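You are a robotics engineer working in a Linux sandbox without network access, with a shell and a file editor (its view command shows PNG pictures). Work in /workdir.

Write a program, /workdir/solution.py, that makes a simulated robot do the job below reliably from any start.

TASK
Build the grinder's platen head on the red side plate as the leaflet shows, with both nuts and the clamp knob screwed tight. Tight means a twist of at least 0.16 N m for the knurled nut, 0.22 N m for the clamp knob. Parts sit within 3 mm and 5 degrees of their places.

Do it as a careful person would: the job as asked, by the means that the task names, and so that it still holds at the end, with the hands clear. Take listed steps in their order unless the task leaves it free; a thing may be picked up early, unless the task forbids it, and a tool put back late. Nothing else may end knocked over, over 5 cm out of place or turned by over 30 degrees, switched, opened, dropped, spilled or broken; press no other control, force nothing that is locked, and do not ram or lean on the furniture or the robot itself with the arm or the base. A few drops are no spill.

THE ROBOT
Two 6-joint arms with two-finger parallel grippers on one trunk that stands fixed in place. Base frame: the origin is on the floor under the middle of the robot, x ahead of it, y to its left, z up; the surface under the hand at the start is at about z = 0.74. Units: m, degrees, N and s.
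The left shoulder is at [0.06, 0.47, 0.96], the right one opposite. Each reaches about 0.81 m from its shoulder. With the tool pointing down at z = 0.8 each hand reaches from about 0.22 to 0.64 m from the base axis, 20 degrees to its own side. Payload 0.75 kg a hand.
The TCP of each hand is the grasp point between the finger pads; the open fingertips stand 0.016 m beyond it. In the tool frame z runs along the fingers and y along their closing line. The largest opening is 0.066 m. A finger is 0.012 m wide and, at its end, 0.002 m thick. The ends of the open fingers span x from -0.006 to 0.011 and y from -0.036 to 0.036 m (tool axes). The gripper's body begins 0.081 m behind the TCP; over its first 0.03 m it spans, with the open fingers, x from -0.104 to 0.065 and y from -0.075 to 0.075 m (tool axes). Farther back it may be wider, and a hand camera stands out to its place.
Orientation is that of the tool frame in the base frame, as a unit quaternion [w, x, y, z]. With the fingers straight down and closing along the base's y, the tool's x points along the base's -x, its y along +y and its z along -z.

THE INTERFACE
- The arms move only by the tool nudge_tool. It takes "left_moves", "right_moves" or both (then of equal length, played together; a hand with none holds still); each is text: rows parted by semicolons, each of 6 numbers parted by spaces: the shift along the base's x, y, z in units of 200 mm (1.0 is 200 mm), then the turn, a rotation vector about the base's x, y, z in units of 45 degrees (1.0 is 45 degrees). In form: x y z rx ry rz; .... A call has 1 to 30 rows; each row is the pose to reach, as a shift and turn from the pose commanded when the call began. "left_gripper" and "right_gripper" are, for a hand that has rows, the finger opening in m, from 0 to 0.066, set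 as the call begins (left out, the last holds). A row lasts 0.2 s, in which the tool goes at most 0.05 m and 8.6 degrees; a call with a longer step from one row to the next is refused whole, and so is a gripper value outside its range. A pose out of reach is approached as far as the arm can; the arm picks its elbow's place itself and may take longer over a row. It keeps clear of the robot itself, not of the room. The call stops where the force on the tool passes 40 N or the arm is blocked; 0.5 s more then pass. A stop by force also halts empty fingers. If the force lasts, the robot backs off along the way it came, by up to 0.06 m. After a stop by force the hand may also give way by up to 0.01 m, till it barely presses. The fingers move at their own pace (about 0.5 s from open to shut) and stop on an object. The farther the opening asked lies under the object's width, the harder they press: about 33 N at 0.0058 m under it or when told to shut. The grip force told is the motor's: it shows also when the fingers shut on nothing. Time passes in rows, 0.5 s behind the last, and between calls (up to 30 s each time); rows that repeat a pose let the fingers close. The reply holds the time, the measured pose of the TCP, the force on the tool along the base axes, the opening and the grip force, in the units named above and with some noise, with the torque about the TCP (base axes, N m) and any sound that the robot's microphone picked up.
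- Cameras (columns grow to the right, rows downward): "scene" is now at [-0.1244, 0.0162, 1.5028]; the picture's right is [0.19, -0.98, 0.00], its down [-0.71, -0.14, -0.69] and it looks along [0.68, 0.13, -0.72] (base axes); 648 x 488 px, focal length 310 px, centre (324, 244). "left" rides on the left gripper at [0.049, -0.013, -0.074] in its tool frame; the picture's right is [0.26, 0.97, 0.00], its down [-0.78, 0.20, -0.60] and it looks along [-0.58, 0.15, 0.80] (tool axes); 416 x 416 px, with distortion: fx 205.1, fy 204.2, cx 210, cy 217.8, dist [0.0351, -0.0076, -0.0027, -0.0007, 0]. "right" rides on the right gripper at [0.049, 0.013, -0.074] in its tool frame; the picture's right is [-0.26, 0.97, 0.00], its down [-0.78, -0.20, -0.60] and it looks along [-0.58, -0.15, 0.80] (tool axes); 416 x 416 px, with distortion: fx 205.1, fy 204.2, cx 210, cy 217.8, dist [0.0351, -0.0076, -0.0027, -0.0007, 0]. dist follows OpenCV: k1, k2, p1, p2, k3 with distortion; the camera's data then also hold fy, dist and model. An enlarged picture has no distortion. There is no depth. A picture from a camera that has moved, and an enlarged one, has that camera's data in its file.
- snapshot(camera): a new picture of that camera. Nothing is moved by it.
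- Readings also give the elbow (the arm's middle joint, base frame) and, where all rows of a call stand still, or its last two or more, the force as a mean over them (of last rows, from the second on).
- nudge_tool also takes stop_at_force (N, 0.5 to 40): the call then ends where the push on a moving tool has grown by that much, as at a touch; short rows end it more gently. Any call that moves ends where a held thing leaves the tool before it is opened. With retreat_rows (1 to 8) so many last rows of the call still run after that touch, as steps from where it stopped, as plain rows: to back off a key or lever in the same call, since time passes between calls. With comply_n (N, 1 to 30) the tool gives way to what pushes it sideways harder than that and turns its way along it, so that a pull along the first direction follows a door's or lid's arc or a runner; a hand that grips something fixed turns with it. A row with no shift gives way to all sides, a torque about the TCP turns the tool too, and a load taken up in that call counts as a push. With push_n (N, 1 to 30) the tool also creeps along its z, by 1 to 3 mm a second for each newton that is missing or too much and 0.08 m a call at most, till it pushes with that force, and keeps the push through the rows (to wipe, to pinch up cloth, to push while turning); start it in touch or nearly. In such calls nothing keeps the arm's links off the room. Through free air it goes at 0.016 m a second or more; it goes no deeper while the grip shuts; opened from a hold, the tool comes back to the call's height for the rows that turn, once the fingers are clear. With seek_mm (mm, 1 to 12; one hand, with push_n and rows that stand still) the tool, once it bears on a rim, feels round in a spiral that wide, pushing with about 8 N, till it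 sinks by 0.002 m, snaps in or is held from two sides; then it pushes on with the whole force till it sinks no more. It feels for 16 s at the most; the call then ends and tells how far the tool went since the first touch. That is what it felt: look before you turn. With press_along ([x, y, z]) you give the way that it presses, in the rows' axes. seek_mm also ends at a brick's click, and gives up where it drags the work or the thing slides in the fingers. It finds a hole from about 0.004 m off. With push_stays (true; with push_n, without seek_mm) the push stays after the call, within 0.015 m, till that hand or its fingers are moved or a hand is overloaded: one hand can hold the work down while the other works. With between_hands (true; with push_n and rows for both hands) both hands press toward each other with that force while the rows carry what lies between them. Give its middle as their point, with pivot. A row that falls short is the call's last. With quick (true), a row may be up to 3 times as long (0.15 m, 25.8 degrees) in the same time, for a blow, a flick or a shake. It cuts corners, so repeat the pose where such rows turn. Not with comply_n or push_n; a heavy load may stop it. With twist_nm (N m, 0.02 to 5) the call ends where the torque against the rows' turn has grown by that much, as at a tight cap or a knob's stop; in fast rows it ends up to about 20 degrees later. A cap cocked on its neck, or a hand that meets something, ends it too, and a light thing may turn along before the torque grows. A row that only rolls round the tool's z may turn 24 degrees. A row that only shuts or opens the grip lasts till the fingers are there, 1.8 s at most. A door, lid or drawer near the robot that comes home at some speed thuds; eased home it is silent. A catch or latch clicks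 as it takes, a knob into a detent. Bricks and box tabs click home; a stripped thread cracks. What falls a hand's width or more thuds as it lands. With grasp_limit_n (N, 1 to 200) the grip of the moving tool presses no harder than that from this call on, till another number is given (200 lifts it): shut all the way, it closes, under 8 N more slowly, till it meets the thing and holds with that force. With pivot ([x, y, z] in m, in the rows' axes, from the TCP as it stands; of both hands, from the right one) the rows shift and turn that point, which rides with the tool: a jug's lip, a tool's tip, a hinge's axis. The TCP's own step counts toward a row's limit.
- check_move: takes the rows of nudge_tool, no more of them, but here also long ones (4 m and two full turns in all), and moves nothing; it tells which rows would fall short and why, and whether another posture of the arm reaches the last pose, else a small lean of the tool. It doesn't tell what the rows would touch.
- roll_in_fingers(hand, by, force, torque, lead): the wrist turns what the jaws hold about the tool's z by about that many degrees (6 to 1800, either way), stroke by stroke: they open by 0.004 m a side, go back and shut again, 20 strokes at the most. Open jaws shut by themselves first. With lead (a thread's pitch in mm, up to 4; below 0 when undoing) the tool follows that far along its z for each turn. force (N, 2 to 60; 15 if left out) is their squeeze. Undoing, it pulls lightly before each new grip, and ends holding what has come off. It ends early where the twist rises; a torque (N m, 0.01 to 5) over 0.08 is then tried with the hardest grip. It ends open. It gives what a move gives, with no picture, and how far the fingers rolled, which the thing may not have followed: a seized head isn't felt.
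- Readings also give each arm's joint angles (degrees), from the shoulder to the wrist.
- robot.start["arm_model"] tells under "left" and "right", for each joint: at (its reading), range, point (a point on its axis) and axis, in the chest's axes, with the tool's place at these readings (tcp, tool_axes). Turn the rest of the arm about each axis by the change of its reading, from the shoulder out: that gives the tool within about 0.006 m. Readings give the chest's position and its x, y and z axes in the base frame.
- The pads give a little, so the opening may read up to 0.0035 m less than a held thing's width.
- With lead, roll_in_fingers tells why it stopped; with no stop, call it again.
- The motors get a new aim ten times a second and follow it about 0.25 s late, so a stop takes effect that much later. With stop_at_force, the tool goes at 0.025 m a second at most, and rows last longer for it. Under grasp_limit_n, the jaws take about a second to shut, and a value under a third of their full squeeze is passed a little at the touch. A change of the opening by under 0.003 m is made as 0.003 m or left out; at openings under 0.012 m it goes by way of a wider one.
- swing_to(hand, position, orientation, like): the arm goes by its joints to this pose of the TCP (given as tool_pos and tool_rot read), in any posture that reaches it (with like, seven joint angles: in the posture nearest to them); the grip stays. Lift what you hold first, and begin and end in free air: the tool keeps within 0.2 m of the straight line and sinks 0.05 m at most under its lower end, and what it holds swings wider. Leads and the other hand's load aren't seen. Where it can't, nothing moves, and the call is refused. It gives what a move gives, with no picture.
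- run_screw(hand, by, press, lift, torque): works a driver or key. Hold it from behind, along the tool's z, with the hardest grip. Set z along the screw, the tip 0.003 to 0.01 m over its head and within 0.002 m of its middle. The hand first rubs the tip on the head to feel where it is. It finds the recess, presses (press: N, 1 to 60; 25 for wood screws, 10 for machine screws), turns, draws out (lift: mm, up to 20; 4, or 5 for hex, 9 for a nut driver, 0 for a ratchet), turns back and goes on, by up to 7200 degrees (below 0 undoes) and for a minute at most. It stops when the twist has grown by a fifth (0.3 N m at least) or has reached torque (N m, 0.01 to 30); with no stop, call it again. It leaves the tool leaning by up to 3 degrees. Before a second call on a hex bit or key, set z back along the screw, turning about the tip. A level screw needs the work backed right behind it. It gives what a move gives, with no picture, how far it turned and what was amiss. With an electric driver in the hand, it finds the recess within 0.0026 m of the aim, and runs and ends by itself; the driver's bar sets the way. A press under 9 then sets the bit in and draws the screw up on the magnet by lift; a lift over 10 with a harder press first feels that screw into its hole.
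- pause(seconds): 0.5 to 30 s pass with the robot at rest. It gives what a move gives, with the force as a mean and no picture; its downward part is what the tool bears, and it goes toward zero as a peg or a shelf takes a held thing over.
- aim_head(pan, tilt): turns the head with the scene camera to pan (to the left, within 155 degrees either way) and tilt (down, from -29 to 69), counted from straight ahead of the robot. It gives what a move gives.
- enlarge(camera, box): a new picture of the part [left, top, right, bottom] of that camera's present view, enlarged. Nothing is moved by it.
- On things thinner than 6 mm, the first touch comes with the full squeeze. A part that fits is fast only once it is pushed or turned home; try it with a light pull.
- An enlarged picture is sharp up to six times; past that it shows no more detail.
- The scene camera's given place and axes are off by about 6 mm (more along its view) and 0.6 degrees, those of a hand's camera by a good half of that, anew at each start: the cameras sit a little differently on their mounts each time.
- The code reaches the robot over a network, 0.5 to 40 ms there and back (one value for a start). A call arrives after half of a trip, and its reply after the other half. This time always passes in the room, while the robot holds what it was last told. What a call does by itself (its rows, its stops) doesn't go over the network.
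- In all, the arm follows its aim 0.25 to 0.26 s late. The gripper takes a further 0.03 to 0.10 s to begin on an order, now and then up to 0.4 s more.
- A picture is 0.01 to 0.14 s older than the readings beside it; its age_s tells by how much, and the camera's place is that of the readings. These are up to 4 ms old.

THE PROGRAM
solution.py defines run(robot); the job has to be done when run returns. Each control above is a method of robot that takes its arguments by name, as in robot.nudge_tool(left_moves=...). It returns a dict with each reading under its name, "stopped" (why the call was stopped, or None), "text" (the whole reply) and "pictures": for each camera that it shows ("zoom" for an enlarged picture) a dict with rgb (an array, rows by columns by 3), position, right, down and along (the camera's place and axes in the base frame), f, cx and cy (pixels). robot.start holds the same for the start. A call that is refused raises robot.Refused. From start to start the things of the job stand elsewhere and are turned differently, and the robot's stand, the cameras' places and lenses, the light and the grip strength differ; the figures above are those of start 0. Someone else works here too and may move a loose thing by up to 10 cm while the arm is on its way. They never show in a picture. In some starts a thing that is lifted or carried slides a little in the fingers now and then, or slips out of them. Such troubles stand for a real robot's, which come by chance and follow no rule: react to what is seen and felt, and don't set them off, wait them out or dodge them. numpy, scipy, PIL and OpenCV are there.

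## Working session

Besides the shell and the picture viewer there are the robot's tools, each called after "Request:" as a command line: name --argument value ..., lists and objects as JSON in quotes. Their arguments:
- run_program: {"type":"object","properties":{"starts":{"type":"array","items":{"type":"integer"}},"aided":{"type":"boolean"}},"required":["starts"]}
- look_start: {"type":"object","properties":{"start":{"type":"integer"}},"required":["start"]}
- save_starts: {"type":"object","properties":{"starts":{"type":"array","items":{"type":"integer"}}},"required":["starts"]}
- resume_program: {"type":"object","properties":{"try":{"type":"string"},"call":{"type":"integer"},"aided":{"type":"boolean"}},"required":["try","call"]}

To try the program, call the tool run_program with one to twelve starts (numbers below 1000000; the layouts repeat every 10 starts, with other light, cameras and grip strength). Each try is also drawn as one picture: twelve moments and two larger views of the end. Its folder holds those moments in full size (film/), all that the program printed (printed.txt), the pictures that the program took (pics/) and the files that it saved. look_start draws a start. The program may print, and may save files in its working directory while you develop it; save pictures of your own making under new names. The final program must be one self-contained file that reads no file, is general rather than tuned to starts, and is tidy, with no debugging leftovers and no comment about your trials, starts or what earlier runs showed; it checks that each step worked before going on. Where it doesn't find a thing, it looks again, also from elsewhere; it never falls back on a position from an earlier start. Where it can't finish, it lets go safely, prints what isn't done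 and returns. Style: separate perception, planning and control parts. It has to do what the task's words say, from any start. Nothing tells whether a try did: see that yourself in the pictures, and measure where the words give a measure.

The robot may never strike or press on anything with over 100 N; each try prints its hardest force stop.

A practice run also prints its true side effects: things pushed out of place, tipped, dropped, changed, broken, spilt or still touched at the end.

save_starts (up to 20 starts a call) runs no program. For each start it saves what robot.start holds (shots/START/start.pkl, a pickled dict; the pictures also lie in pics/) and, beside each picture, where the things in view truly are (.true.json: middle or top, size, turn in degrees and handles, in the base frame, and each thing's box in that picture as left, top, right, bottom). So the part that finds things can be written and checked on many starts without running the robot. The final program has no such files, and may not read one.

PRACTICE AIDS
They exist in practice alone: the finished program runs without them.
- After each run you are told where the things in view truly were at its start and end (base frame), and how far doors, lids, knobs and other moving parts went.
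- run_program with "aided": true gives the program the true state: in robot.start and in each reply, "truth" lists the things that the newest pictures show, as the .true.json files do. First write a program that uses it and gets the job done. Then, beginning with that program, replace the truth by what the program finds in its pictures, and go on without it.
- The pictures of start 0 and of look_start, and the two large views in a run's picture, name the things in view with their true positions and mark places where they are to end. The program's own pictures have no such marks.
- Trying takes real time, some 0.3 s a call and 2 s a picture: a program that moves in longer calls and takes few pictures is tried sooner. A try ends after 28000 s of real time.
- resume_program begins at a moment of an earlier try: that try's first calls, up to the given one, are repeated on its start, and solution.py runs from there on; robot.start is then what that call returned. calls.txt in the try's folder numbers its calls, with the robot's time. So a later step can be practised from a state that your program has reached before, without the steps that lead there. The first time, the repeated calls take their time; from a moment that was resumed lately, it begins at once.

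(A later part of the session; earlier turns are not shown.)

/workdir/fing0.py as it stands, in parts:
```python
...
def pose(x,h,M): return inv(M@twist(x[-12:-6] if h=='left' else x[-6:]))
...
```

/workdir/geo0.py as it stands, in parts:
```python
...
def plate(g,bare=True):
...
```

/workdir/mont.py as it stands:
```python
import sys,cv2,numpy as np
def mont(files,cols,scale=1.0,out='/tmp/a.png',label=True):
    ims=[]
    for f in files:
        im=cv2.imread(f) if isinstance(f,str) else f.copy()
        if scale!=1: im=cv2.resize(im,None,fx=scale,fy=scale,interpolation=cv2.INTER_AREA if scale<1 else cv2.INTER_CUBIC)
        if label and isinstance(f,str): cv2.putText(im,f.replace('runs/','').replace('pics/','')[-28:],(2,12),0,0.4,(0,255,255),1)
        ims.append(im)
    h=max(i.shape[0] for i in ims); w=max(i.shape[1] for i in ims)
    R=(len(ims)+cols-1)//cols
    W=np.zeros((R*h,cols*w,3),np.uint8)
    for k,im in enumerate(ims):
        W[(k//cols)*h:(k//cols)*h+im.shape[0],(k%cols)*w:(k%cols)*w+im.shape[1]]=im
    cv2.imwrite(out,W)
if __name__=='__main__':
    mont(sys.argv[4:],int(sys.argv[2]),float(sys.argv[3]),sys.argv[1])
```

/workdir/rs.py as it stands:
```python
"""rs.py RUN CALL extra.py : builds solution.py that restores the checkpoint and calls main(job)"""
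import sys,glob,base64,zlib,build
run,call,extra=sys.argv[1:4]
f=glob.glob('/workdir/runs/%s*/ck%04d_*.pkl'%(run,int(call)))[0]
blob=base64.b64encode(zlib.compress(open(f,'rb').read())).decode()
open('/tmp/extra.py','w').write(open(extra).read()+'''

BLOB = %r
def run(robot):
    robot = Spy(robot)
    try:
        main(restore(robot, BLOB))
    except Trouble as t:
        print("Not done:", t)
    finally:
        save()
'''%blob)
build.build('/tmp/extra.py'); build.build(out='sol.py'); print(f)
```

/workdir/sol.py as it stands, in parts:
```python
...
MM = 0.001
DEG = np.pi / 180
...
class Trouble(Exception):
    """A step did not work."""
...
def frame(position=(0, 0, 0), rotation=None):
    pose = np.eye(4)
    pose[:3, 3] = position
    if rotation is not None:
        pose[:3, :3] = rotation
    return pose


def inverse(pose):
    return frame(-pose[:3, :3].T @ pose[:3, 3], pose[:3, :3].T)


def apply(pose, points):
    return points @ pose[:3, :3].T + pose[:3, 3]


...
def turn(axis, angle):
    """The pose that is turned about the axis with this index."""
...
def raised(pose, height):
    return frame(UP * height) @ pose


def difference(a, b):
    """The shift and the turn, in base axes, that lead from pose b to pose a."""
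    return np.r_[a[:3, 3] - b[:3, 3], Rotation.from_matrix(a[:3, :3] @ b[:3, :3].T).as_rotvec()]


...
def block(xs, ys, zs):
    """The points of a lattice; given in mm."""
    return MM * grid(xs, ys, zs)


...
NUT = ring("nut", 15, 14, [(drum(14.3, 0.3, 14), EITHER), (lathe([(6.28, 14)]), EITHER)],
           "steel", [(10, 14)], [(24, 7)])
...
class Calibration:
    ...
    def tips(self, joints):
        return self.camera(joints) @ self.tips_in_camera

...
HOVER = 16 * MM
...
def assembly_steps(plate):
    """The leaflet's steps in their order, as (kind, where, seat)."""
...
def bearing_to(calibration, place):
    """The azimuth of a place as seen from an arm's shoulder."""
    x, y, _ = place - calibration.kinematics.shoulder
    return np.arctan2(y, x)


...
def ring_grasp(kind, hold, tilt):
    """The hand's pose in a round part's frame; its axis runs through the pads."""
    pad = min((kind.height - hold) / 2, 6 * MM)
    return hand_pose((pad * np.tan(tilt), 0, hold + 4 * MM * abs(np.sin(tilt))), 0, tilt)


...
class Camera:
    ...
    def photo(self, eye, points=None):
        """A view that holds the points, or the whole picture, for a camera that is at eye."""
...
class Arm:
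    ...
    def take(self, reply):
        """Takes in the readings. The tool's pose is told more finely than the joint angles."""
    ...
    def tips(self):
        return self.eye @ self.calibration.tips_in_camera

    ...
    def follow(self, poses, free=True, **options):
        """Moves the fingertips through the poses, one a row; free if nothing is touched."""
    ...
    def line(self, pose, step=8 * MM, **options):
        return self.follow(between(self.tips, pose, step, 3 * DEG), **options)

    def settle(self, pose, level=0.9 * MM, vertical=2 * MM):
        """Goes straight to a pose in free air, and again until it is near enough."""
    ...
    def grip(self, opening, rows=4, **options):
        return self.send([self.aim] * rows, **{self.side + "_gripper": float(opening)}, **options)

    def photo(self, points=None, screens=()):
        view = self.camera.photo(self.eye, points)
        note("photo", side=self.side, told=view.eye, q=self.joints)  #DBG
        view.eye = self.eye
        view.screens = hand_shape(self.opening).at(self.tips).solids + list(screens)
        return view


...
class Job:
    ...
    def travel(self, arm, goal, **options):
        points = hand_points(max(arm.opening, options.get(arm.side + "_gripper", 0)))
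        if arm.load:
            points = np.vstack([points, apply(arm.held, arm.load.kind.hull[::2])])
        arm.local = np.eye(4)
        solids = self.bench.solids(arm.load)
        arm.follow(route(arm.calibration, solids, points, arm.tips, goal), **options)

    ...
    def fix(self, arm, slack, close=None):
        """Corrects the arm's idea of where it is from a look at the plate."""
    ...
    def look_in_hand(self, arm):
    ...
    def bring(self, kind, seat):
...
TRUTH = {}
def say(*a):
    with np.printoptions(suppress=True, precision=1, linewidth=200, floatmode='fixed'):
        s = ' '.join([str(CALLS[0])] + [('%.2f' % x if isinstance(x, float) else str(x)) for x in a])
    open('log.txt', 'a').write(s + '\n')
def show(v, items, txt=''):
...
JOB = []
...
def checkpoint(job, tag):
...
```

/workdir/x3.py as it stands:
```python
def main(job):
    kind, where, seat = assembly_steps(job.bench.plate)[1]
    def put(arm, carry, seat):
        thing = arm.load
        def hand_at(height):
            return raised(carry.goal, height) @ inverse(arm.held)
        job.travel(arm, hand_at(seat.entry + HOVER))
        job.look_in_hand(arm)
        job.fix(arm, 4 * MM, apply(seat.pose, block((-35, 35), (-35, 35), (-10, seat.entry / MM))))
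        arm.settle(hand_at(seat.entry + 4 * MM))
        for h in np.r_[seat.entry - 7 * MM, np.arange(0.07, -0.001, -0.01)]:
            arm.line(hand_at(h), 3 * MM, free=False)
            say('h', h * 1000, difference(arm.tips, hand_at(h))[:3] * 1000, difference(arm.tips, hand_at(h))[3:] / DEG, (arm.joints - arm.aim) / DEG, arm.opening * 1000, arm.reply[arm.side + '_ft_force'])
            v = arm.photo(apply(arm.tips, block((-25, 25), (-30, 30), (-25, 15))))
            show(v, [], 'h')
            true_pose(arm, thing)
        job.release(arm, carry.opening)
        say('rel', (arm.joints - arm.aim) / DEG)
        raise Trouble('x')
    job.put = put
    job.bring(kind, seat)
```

View /workdir/pics/m.png

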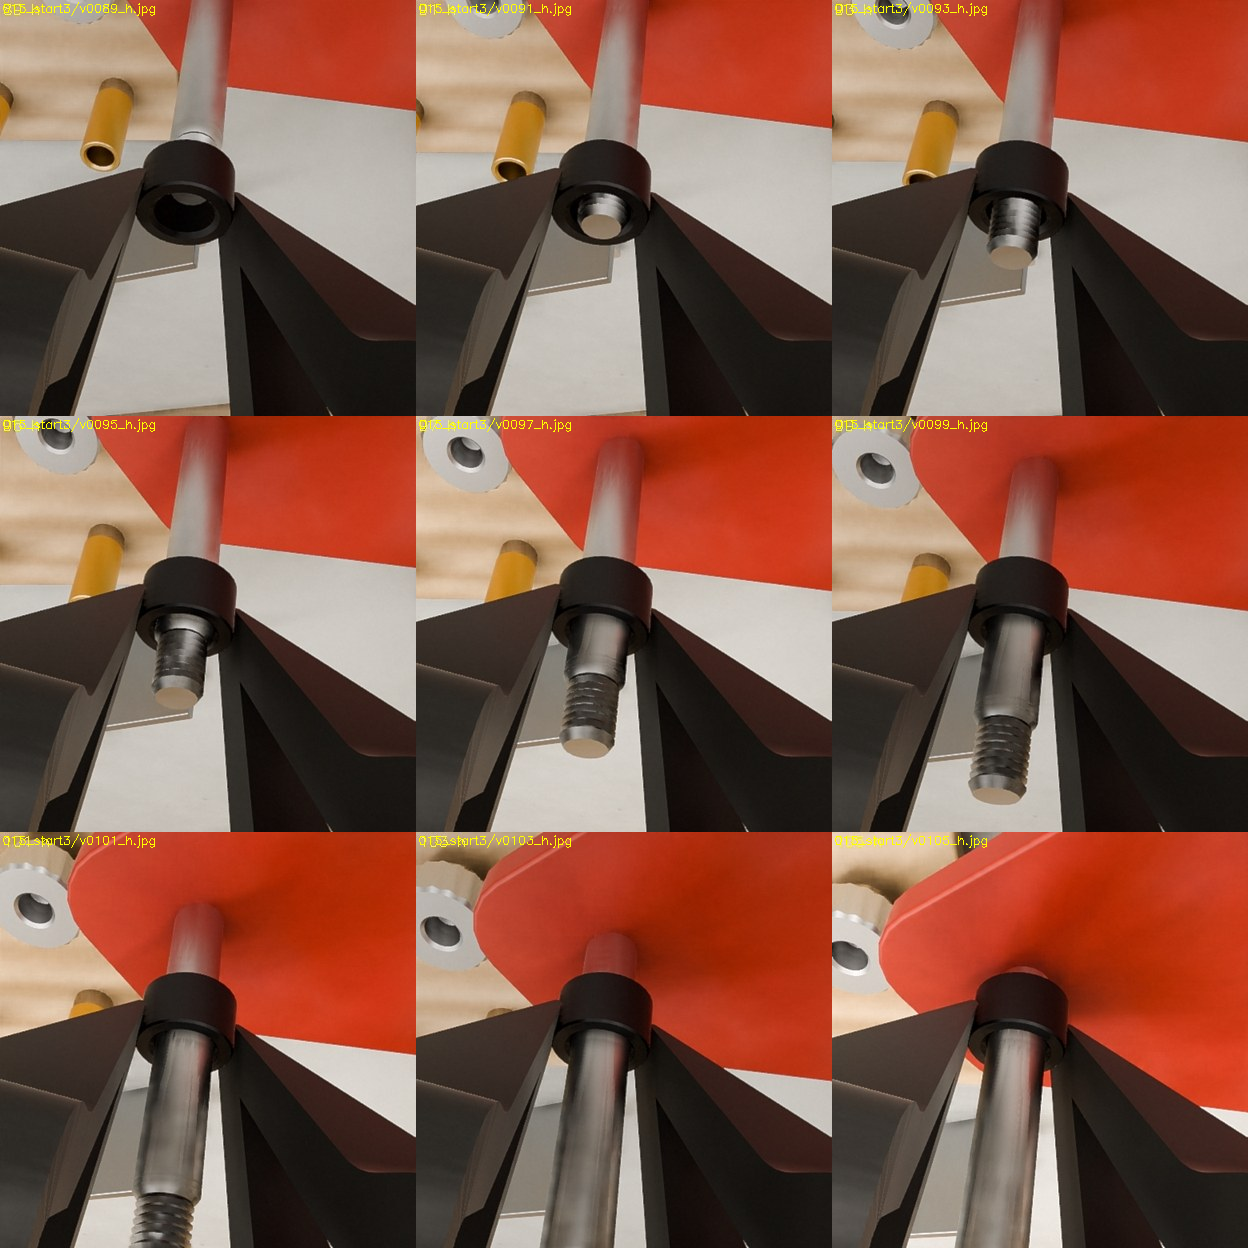

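```bash
cd /workdir
ls runs/014_start0/ck*end* && cat > x4.py <<'EOF'
def tr(arm, tag=''):
    v = arm.photo(apply(arm.tips, block((-25, 25), (-30, 30), (-25, 15))))
    show(v, [], 'h')
    T = [t for t in TRUTH['now'] if t['name'] == 'knurled nut' and t['centre'][2] > 0.8]
    say(tag, 'tips', (arm.tips[:3, 3] - JOB[0].bench.plate[:3, 3]) * 1000, 'open', arm.opening * 1000, 'F', arm.reply[arm.side + '_ft_force'], 'T', arm.reply[arm.side + '_ft_torque'], [(t['centre'], t['yaw'], t['tilt'], t.get('foot_top_z')) for t in T])
def main(job):
    kind, where, seat = assembly_steps(job.bench.plate)[13]
    def put(arm, carry, seat):
        thing = arm.load
        def hand_at(height, yaw=0):
            return raised(carry.goal, height) @ turn(2, yaw) @ inverse(arm.held)
        job.travel(arm, hand_at(seat.entry + HOVER))
        job.look_in_hand(arm)
        job.fix(arm, 4 * MM, apply(seat.pose, block((-35, 35), (-35, 35), (-10, seat.entry / MM))))
        arm.settle(hand_at(seat.entry + 4 * MM))
        tr(arm, 'entry')
        for h in seat.entry + np.array([0, -3, -6, -9]) * MM:
            arm.line(hand_at(h), 3 * MM, free=False)
            say('h', h * 1000, difference(arm.tips, hand_at(h))[:3] * 1000)
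            tr(arm)
        checkpoint(job, 'nuton')
        for yaw in (-30, -60, -90):
            arm.follow([hand_at(h, (yaw + k) * DEG) for k in (24, 18, 12, 6, 0)], free=False)
            tr(arm, 'yaw %d' % yaw)
        checkpoint(job, 'nutturned')
        r = job.robot.roll_in_fingers(hand=arm.side, by=360, force=20, lead=1.5)
        arm.take(r); say(r['text'][-900:]); say([k for k in r])
        tr(arm, 'rolled')
        raise Trouble('x')
    job.put = put
    job.bring(kind, seat)
EOF
python3 rs.py 014_start0 443 x4.py
```

```text
runs/014_start0/ck0443_end.pkl
/workdir/runs/014_start0/ck0443_end.pkl
```

Request:
resume_program --try "014_start0" --call 443 --aided true

```text
start 0: the program ran to its end; ended at 826 s after 36 calls; force stops 0; side effects: none; picture: runs/016_start0/film.png
truly, at the start (base frame, m): short spacer middle [0.409, 0.233, 0.763], turned -96.0 degrees; sealed bearing middle [0.422, 0.357, 0.762], turned -96.0 degrees; distance sleeve middle [0.452, -0.095, 0.775], turned -93.0 degrees; rubber tyred wheel middle [0.382, -0.292, 0.764], turned -77.0 degrees; sealed bearing middle [0.484, 0.35, 0.762], turned -96.0 degrees; thrust washer middle [0.546, 0.344, 0.759], turned -96.0 degrees; short spacer middle [0.471, 0.227, 0.763], turned -96.0 degrees; sealed bearing middle [0.416, 0.295, 0.762], turned -96.0 degrees; distance sleeve middle [0.449, -0.157, 0.775], turned -93.0 degrees; blue idler wheel middle [0.639, -0.301, 0.764], turned -71.0 degrees; sealed bearing middle [0.478, 0.289, 0.762], turned -96.0 degrees; thrust washer middle [0.539, 0.282, 0.759], turned -96.0 degrees; flat platen middle [0.652, -0.174, 0.772], turned -96.0 degrees; knurled nut middle [0.391, -0.092, 0.764], turned -93.0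 degrees; knurled nut middle [0.387, -0.154, 0.764], turned -93.0 degrees; clamp knob middle [0.533, 0.221, 0.795], turned -96.0 degrees
truly, at the end (base frame, m): short spacer middle [0.49, -0.09, 0.802], turned -151.0 degrees; sealed bearing middle [0.49, 0.09, 0.813], turned -119.0 degrees; distance sleeve middle [0.49, -0.09, 0.836], turned -62.0 degrees; rubber tyred wheel middle [0.49, 0.09, 0.836], turned -22.0 degrees; thrust washer middle [0.49, -0.09, 0.867], turned -127.0 degrees; short spacer middle [0.49, 0.09, 0.802], turned -107.0 degrees; sealed bearing middle [0.49, -0.09, 0.859], turned -147.0 degrees; distance sleeve middle [0.49, 0.09, 0.836], turned -25.0 degrees; blue idler wheel middle [0.49, -0.09, 0.836], turned -84.0 degrees; sealed bearing middle [0.49, 0.09, 0.859], turned -114.0 degrees; thrust washer middle [0.49, 0.09, 0.867], turned -75.0 degrees; flat platen middle [0.652, -0.174, 0.772], turned -96.0 degrees; knurled nut middle [0.39, -0.093, 0.764], turned -93.0 degrees; knurled nut middle [0.49, -0.09, 0.885], turned 104.0 degrees; clamp knob middle [0.533, 0.221, 0.795], turned -96.0 degrees; sleeve board middle [0.419, -0.125, 0.754], turned -93.0 degrees
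Not done: x
```

```bash
cd /workdir && cut -c1-300 runs/016_start0/log.txt; python3 mont.py pics/m.png 3 1 runs/016_start0/v*_h.jpg
```

```text
443 CARRY nut right cost 2.38 tilt 8.00 from [ 390.3 -163.8  757.0] 42.83 to [ 493.2 -100.1  869.0] 40.49
445  look nut 0.87 93 [-0.3 -1.9 -0.9] [-0.0 -0.0  0.0]
449  look nut 0.81 126 [ 1.4  0.8 -1.2] [-0.0  0.0  0.0]
451  at grasp [-1.0 -0.6 -0.2]
452  gripped 28.30 33.00 [ 0.1 -0.6 -0.2]
454  look nut 0.84 126 [ 1.0 -0.3  1.3] [-0.3 -0.5  0.0]
454    truth [-4.1 11.1  1.5] tilt 0 mine 0.46 at [0.387, -0.154, 0.789]
456  look nut 0.83 125 [ 0.1 -0.1 -0.0] [-0.3 -0.3 -0.0]
456    truth [-5.1  9.1  2.1] tilt 0 mine 0.25 at [0.488, -0.091, 0.907]
458  fix 0.91 612 [ 0.3 -0.0 -0.3] [0.2 0.0 0.1]
463 entry tips [ -0.1 -89.5  91.4] open 28.30 F [0.7, 1.1, -0.2] T [0.04, 0.03, 0.01] [([0.488, -0.091, 0.895], -96.0, 0, [0.888, 0.902])]
464 h 12.20 [ 0.5  0.7 -0.4]
465  tips [  0.1 -89.1  86.5] open 28.30 F [1.5, 0.8, 1.3] T [-0.06, 0.02, 0.02] [([0.488, -0.09, 0.89], -96.0, 0, [0.883, 0.897])]
466 h 9.20 [ 1.4 -0.0 -0.1]
467  tips [  1.0 -89.8  83.7] open 28.30 F [1.6, 0.9, 1.5] T [-0.06, 0.01, -0.03] [([0.49, -0.09, 0.887], -96.0, 1, [0.88, 0.894])]
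468 h 6.20 [1.5 0.2 1.4]
469  tips [  1.1 -89.5  82.3] open 28.30 F [-3.1, -4.6, 1.8] T [0.08, -0.09, -0.02] [([0.49, -0.09, 0.886], -96.0, 0, [0.879, 0.893])]
470 h 3.20 [1.7 0.2 4.3]
471  tips [  1.3 -89.5  82.2] open 28.30 F [-1.6, -1.6, 8.3] T [-0.06, 0.12, -0.04] [([0.49, -0.09, 0.886], -96.0, 0, [0.879, 0.893])]
473 yaw -30 tips [  1.4 -89.9  82.1] open 28.30 F [-2.8, -3.9, 4.1] T [-0.07, 0.12, 0.11] [([0.49, -0.09, 0.886], -126.0, 0, [0.879, 0.893])]
475 yaw -60 tips [  1.7 -90.7  81.9] open 28.30 F [-4.4, -5.2, 1.9] T [-0.24, 0.13, 0.1] [([0.49, -0.09, 0.886], -155.0, 0, [0.879, 0.893])]
477 yaw -90 tips [  1.8 -91.0  81.6] open 28.30 F [-6.2, -6.4, 2.0] T [0.08, -0.06, 0.09] [([0.49, -0.09, 0.885], 175.0, 0, [0.878, 0.892])]
478 STOPPED the force on the tool changed by as much as was asked; the commanded pose is now the measured one
478 clock: 825.8
left_tool_pos: [0.2616, 0.556, 1.0291]
left_tool_rot: [-0.023, -0.019, 1.0, -0.009]
left_ft_force: [-0.3, -0.2, -0.5]
left_ft_torque: [0.02, 0.02, -0.01]
left_opening: 0.0382
left_gripper_force: 0.1
left_joint angles: [-23.1, -24.4, 0.0, 120.0, 0.0, 87.3, -21.0]
left_elbow: [-0.0039, 0.4429, 1.2579]
right_tool_pos: [0.4855, -0.0831, 0.9204]
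right_tool_rot: [0.038, -0.055, 0.996, -0.063]
right_ft_force: [-3.3, -4.3, -1.9]
right_ft_torque: [0.06, 0.01, 0.02]
right_opening: 0.066
right_gripper_force: 0.0
right_joint angles: [45.1, 56.5, 0.0, 25.4, -8.3, 99.6, 37.4]
right_elbow: [0.2599, -0.2689, 1.076]
chest position: [-0.0, 0.0, 0.96]
chest axes: [[1.0, 0.0, 0.0], [0.0, 1.0, 0.0], [0.0, 0.0, 1.0]]
head pan, tilt: [25.1, 42.0]
stopped: the force on the tool changed by as much as was asked; the commanded pose is now the measured one
fingers rolled: 72.0
strokes: 2
478 ['stopped', 'text', 'clock', 'left_tool_pos', 'left_tool_rot', 'left_ft_force', 'left_ft_torque', 'left_opening', 'left_gripper_force', 'left_joint angles', 'left_elbow', 'right_tool_pos', 'right_tool_rot', 'right_ft_force', 'right_ft_torque', 'right_opening', 'right_gripper_force', 'right_joint
479 rolled tips [ -4.5 -87.3 108.6] open 66.00 F [-3.3, -4.3, -1.9] T [0.06, 0.01, 0.02] [([0.49, -0.09, 0.885], 104.0, 0, [0.878, 0.892])]
```

View /workdir/pics/m.png

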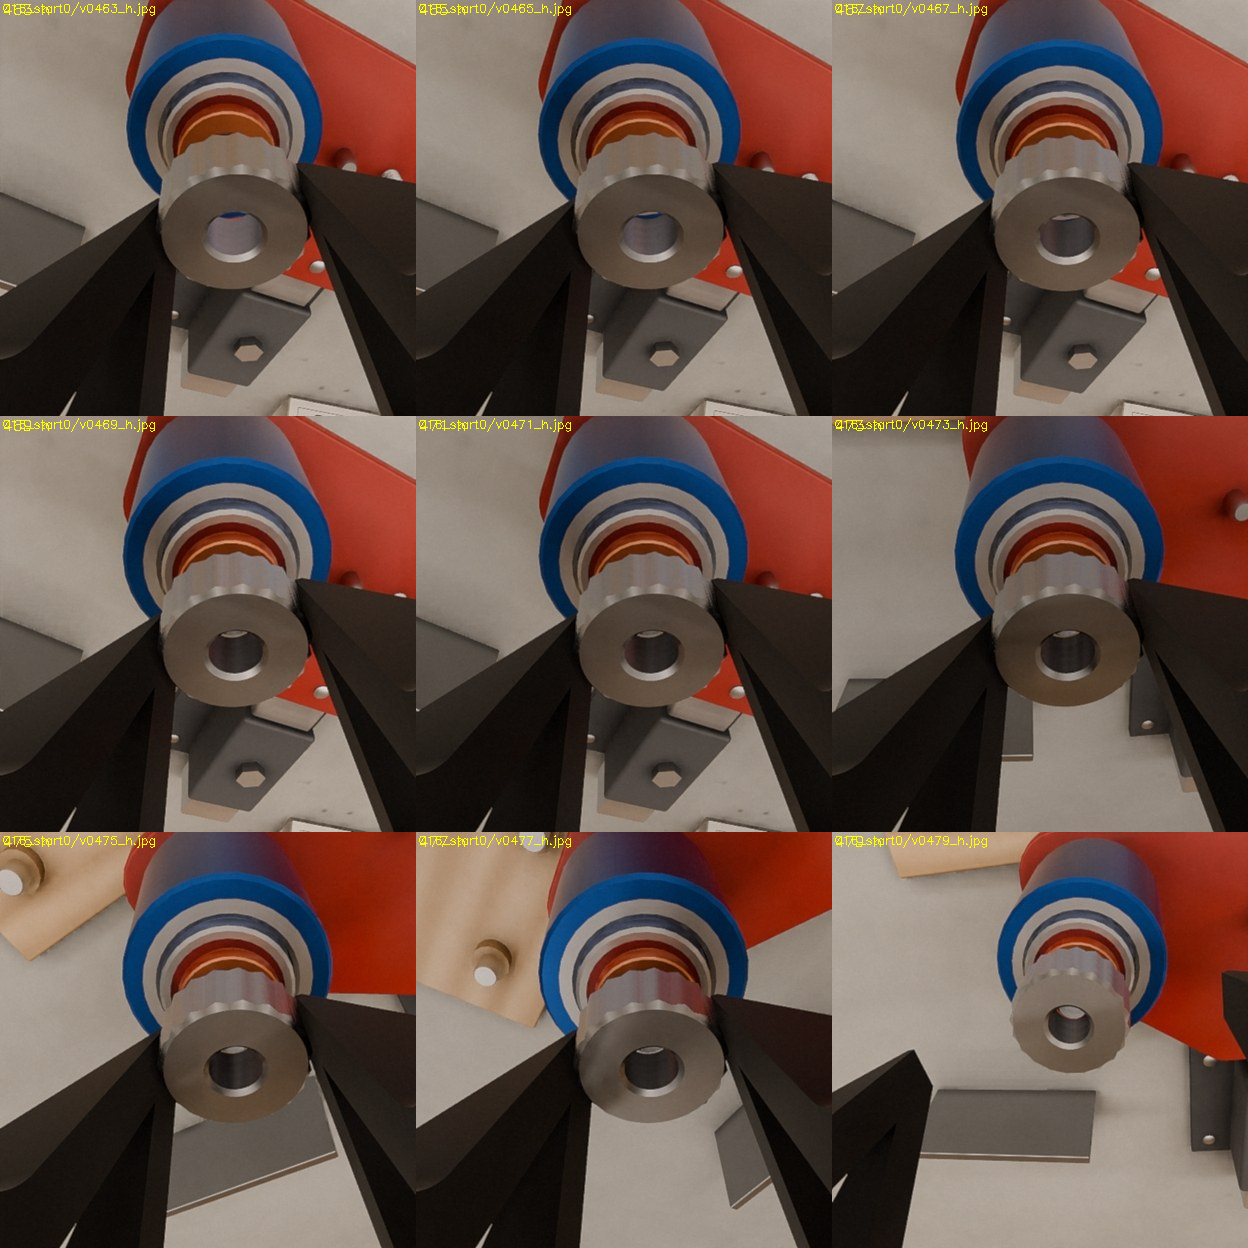

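```bash
cd /workdir && cat > x4.py <<'EOF'
def tr(arm, tag='', pic=False):
    if pic:
        v = arm.photo(apply(arm.tips, block((-25, 25), (-30, 30), (-25, 15))))
        show(v, [], 'h')
    T = [t for t in TRUTH['now'] if t['name'] == 'knurled nut' and t['centre'][2] > 0.8]
    say(tag, 'tips', (arm.tips[:3, 3] - JOB[0].bench.plate[:3, 3]) * 1000, 'open', arm.opening * 1000, 'F', arm.reply[arm.side + '_ft_force'], 'T', arm.reply[arm.side + '_ft_torque'], arm.reply[arm.side + '_gripper_force'], [(t['centre'], t['yaw'], t['tilt']) for t in T], 'dq', (arm.joints - arm.aim) / DEG)
def main(job):
    kind, where, seat = assembly_steps(job.bench.plate)[13]
    arm = job.arms['right']
    base = frame(seat.pose[:3, 3]) @ turn(2, bearing_to(arm.calibration, seat.pose[:3, 3]))
    grasp = ring_grasp(NUT, 2.5 * MM, 8 * DEG)
    def hand_at(height, yaw):
        return raised(base, height) @ turn(2, yaw * DEG) @ grasp
    h = 10 * MM
    A = 70
    arm.load = None
    arm.grip(0.040)
    arm.follow([hand_at(h, y) for y in np.arange(-84, A + 1, 7)])
    for stroke in range(22):
        arm.settle(hand_at(h, A), 1.5 * MM, 2 * MM)
        force = 12 if stroke < 19 else (20, 30, 200)[stroke - 19]
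        arm.grip(0.0, rows=5, grasp_limit_n=force)
        tr(arm, 'grip %d' % stroke)
        drop = 1.5 * MM * 2 * A / 360
        for ys in np.array_split(np.arange(A - 7, -A - 1, -7), 2):
            arm.follow([hand_at(h - drop * (A - y) / 2 / A - 1 * MM, y) for y in ys], free=False)
            tr(arm, '  turned')
        T = [t for t in TRUTH['now'] if t['name'] == 'knurled nut' and t['centre'][2] > 0.8]
        h = T[0]['centre'][2] - 0.007 - seat.pose[2, 3]
        arm.grip(0.040)
        arm.follow([hand_at(h, y) for y in np.arange(-A, A + 1, 7)])
        tr(arm, '  back', stroke % 4 == 0)
EOF
python3 rs.py 016_start0 477 x4.py
```

```text
/workdir/runs/016_start0/ck0477_nutturned.pkl
```

Request:
resume_program --try "016_start0" --call 477 --aided true

```text
start 0: the program ran to its end; ended at 1126 s after 124 calls; force stops 0; side effects: none; picture: runs/017_start0/film.png
truly, at the start (base frame, m): short spacer middle [0.409, 0.233, 0.763], turned -96.0 degrees; sealed bearing middle [0.422, 0.357, 0.762], turned -96.0 degrees; distance sleeve middle [0.452, -0.095, 0.775], turned -93.0 degrees; rubber tyred wheel middle [0.382, -0.292, 0.764], turned -77.0 degrees; sealed bearing middle [0.484, 0.35, 0.762], turned -96.0 degrees; thrust washer middle [0.546, 0.344, 0.759], turned -96.0 degrees; short spacer middle [0.471, 0.227, 0.763], turned -96.0 degrees; sealed bearing middle [0.416, 0.295, 0.762], turned -96.0 degrees; distance sleeve middle [0.449, -0.157, 0.775], turned -93.0 degrees; blue idler wheel middle [0.639, -0.301, 0.764], turned -71.0 degrees; sealed bearing middle [0.478, 0.289, 0.762], turned -96.0 degrees; thrust washer middle [0.539, 0.282, 0.759], turned -96.0 degrees; flat platen middle [0.652, -0.174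, 0.772], turned -96.0 degrees; knurled nut middle [0.391, -0.092, 0.764], turned -93.0 degrees; knurled nut middle [0.387, -0.154, 0.764], turned -93.0 degrees; clamp knob middle [0.533, 0.221, 0.795], turned -96.0 degrees
truly, at the end (base frame, m): rubber tyred wheel middle [0.49, 0.09, 0.836], turned -22.0 degrees; thrust washer middle [0.49, -0.09, 0.867], turned -127.0 degrees; short spacer middle [0.49, 0.09, 0.802], turned -107.0 degrees; sealed bearing middle [0.49, -0.09, 0.859], turned -147.0 degrees; blue idler wheel middle [0.49, -0.09, 0.836], turned -84.0 degrees; sealed bearing middle [0.49, 0.09, 0.859], turned -114.0 degrees; thrust washer middle [0.49, 0.09, 0.867], turned -75.0 degrees; flat platen middle [0.652, -0.174, 0.772], turned -96.0 degrees; knurled nut middle [0.39, -0.093, 0.764], turned -93.0 degrees; knurled nut middle [0.49, -0.09, 0.877], turned -96.0 degrees; clamp knob middle [0.533, 0.221, 0.795], turned -96.0 degrees; sleeve board middle [0.419, -0.125, 0.754], turned -93.0 degrees; bearing board middle [0.477, 0.289, 0.755], turned -96.0 degrees
```

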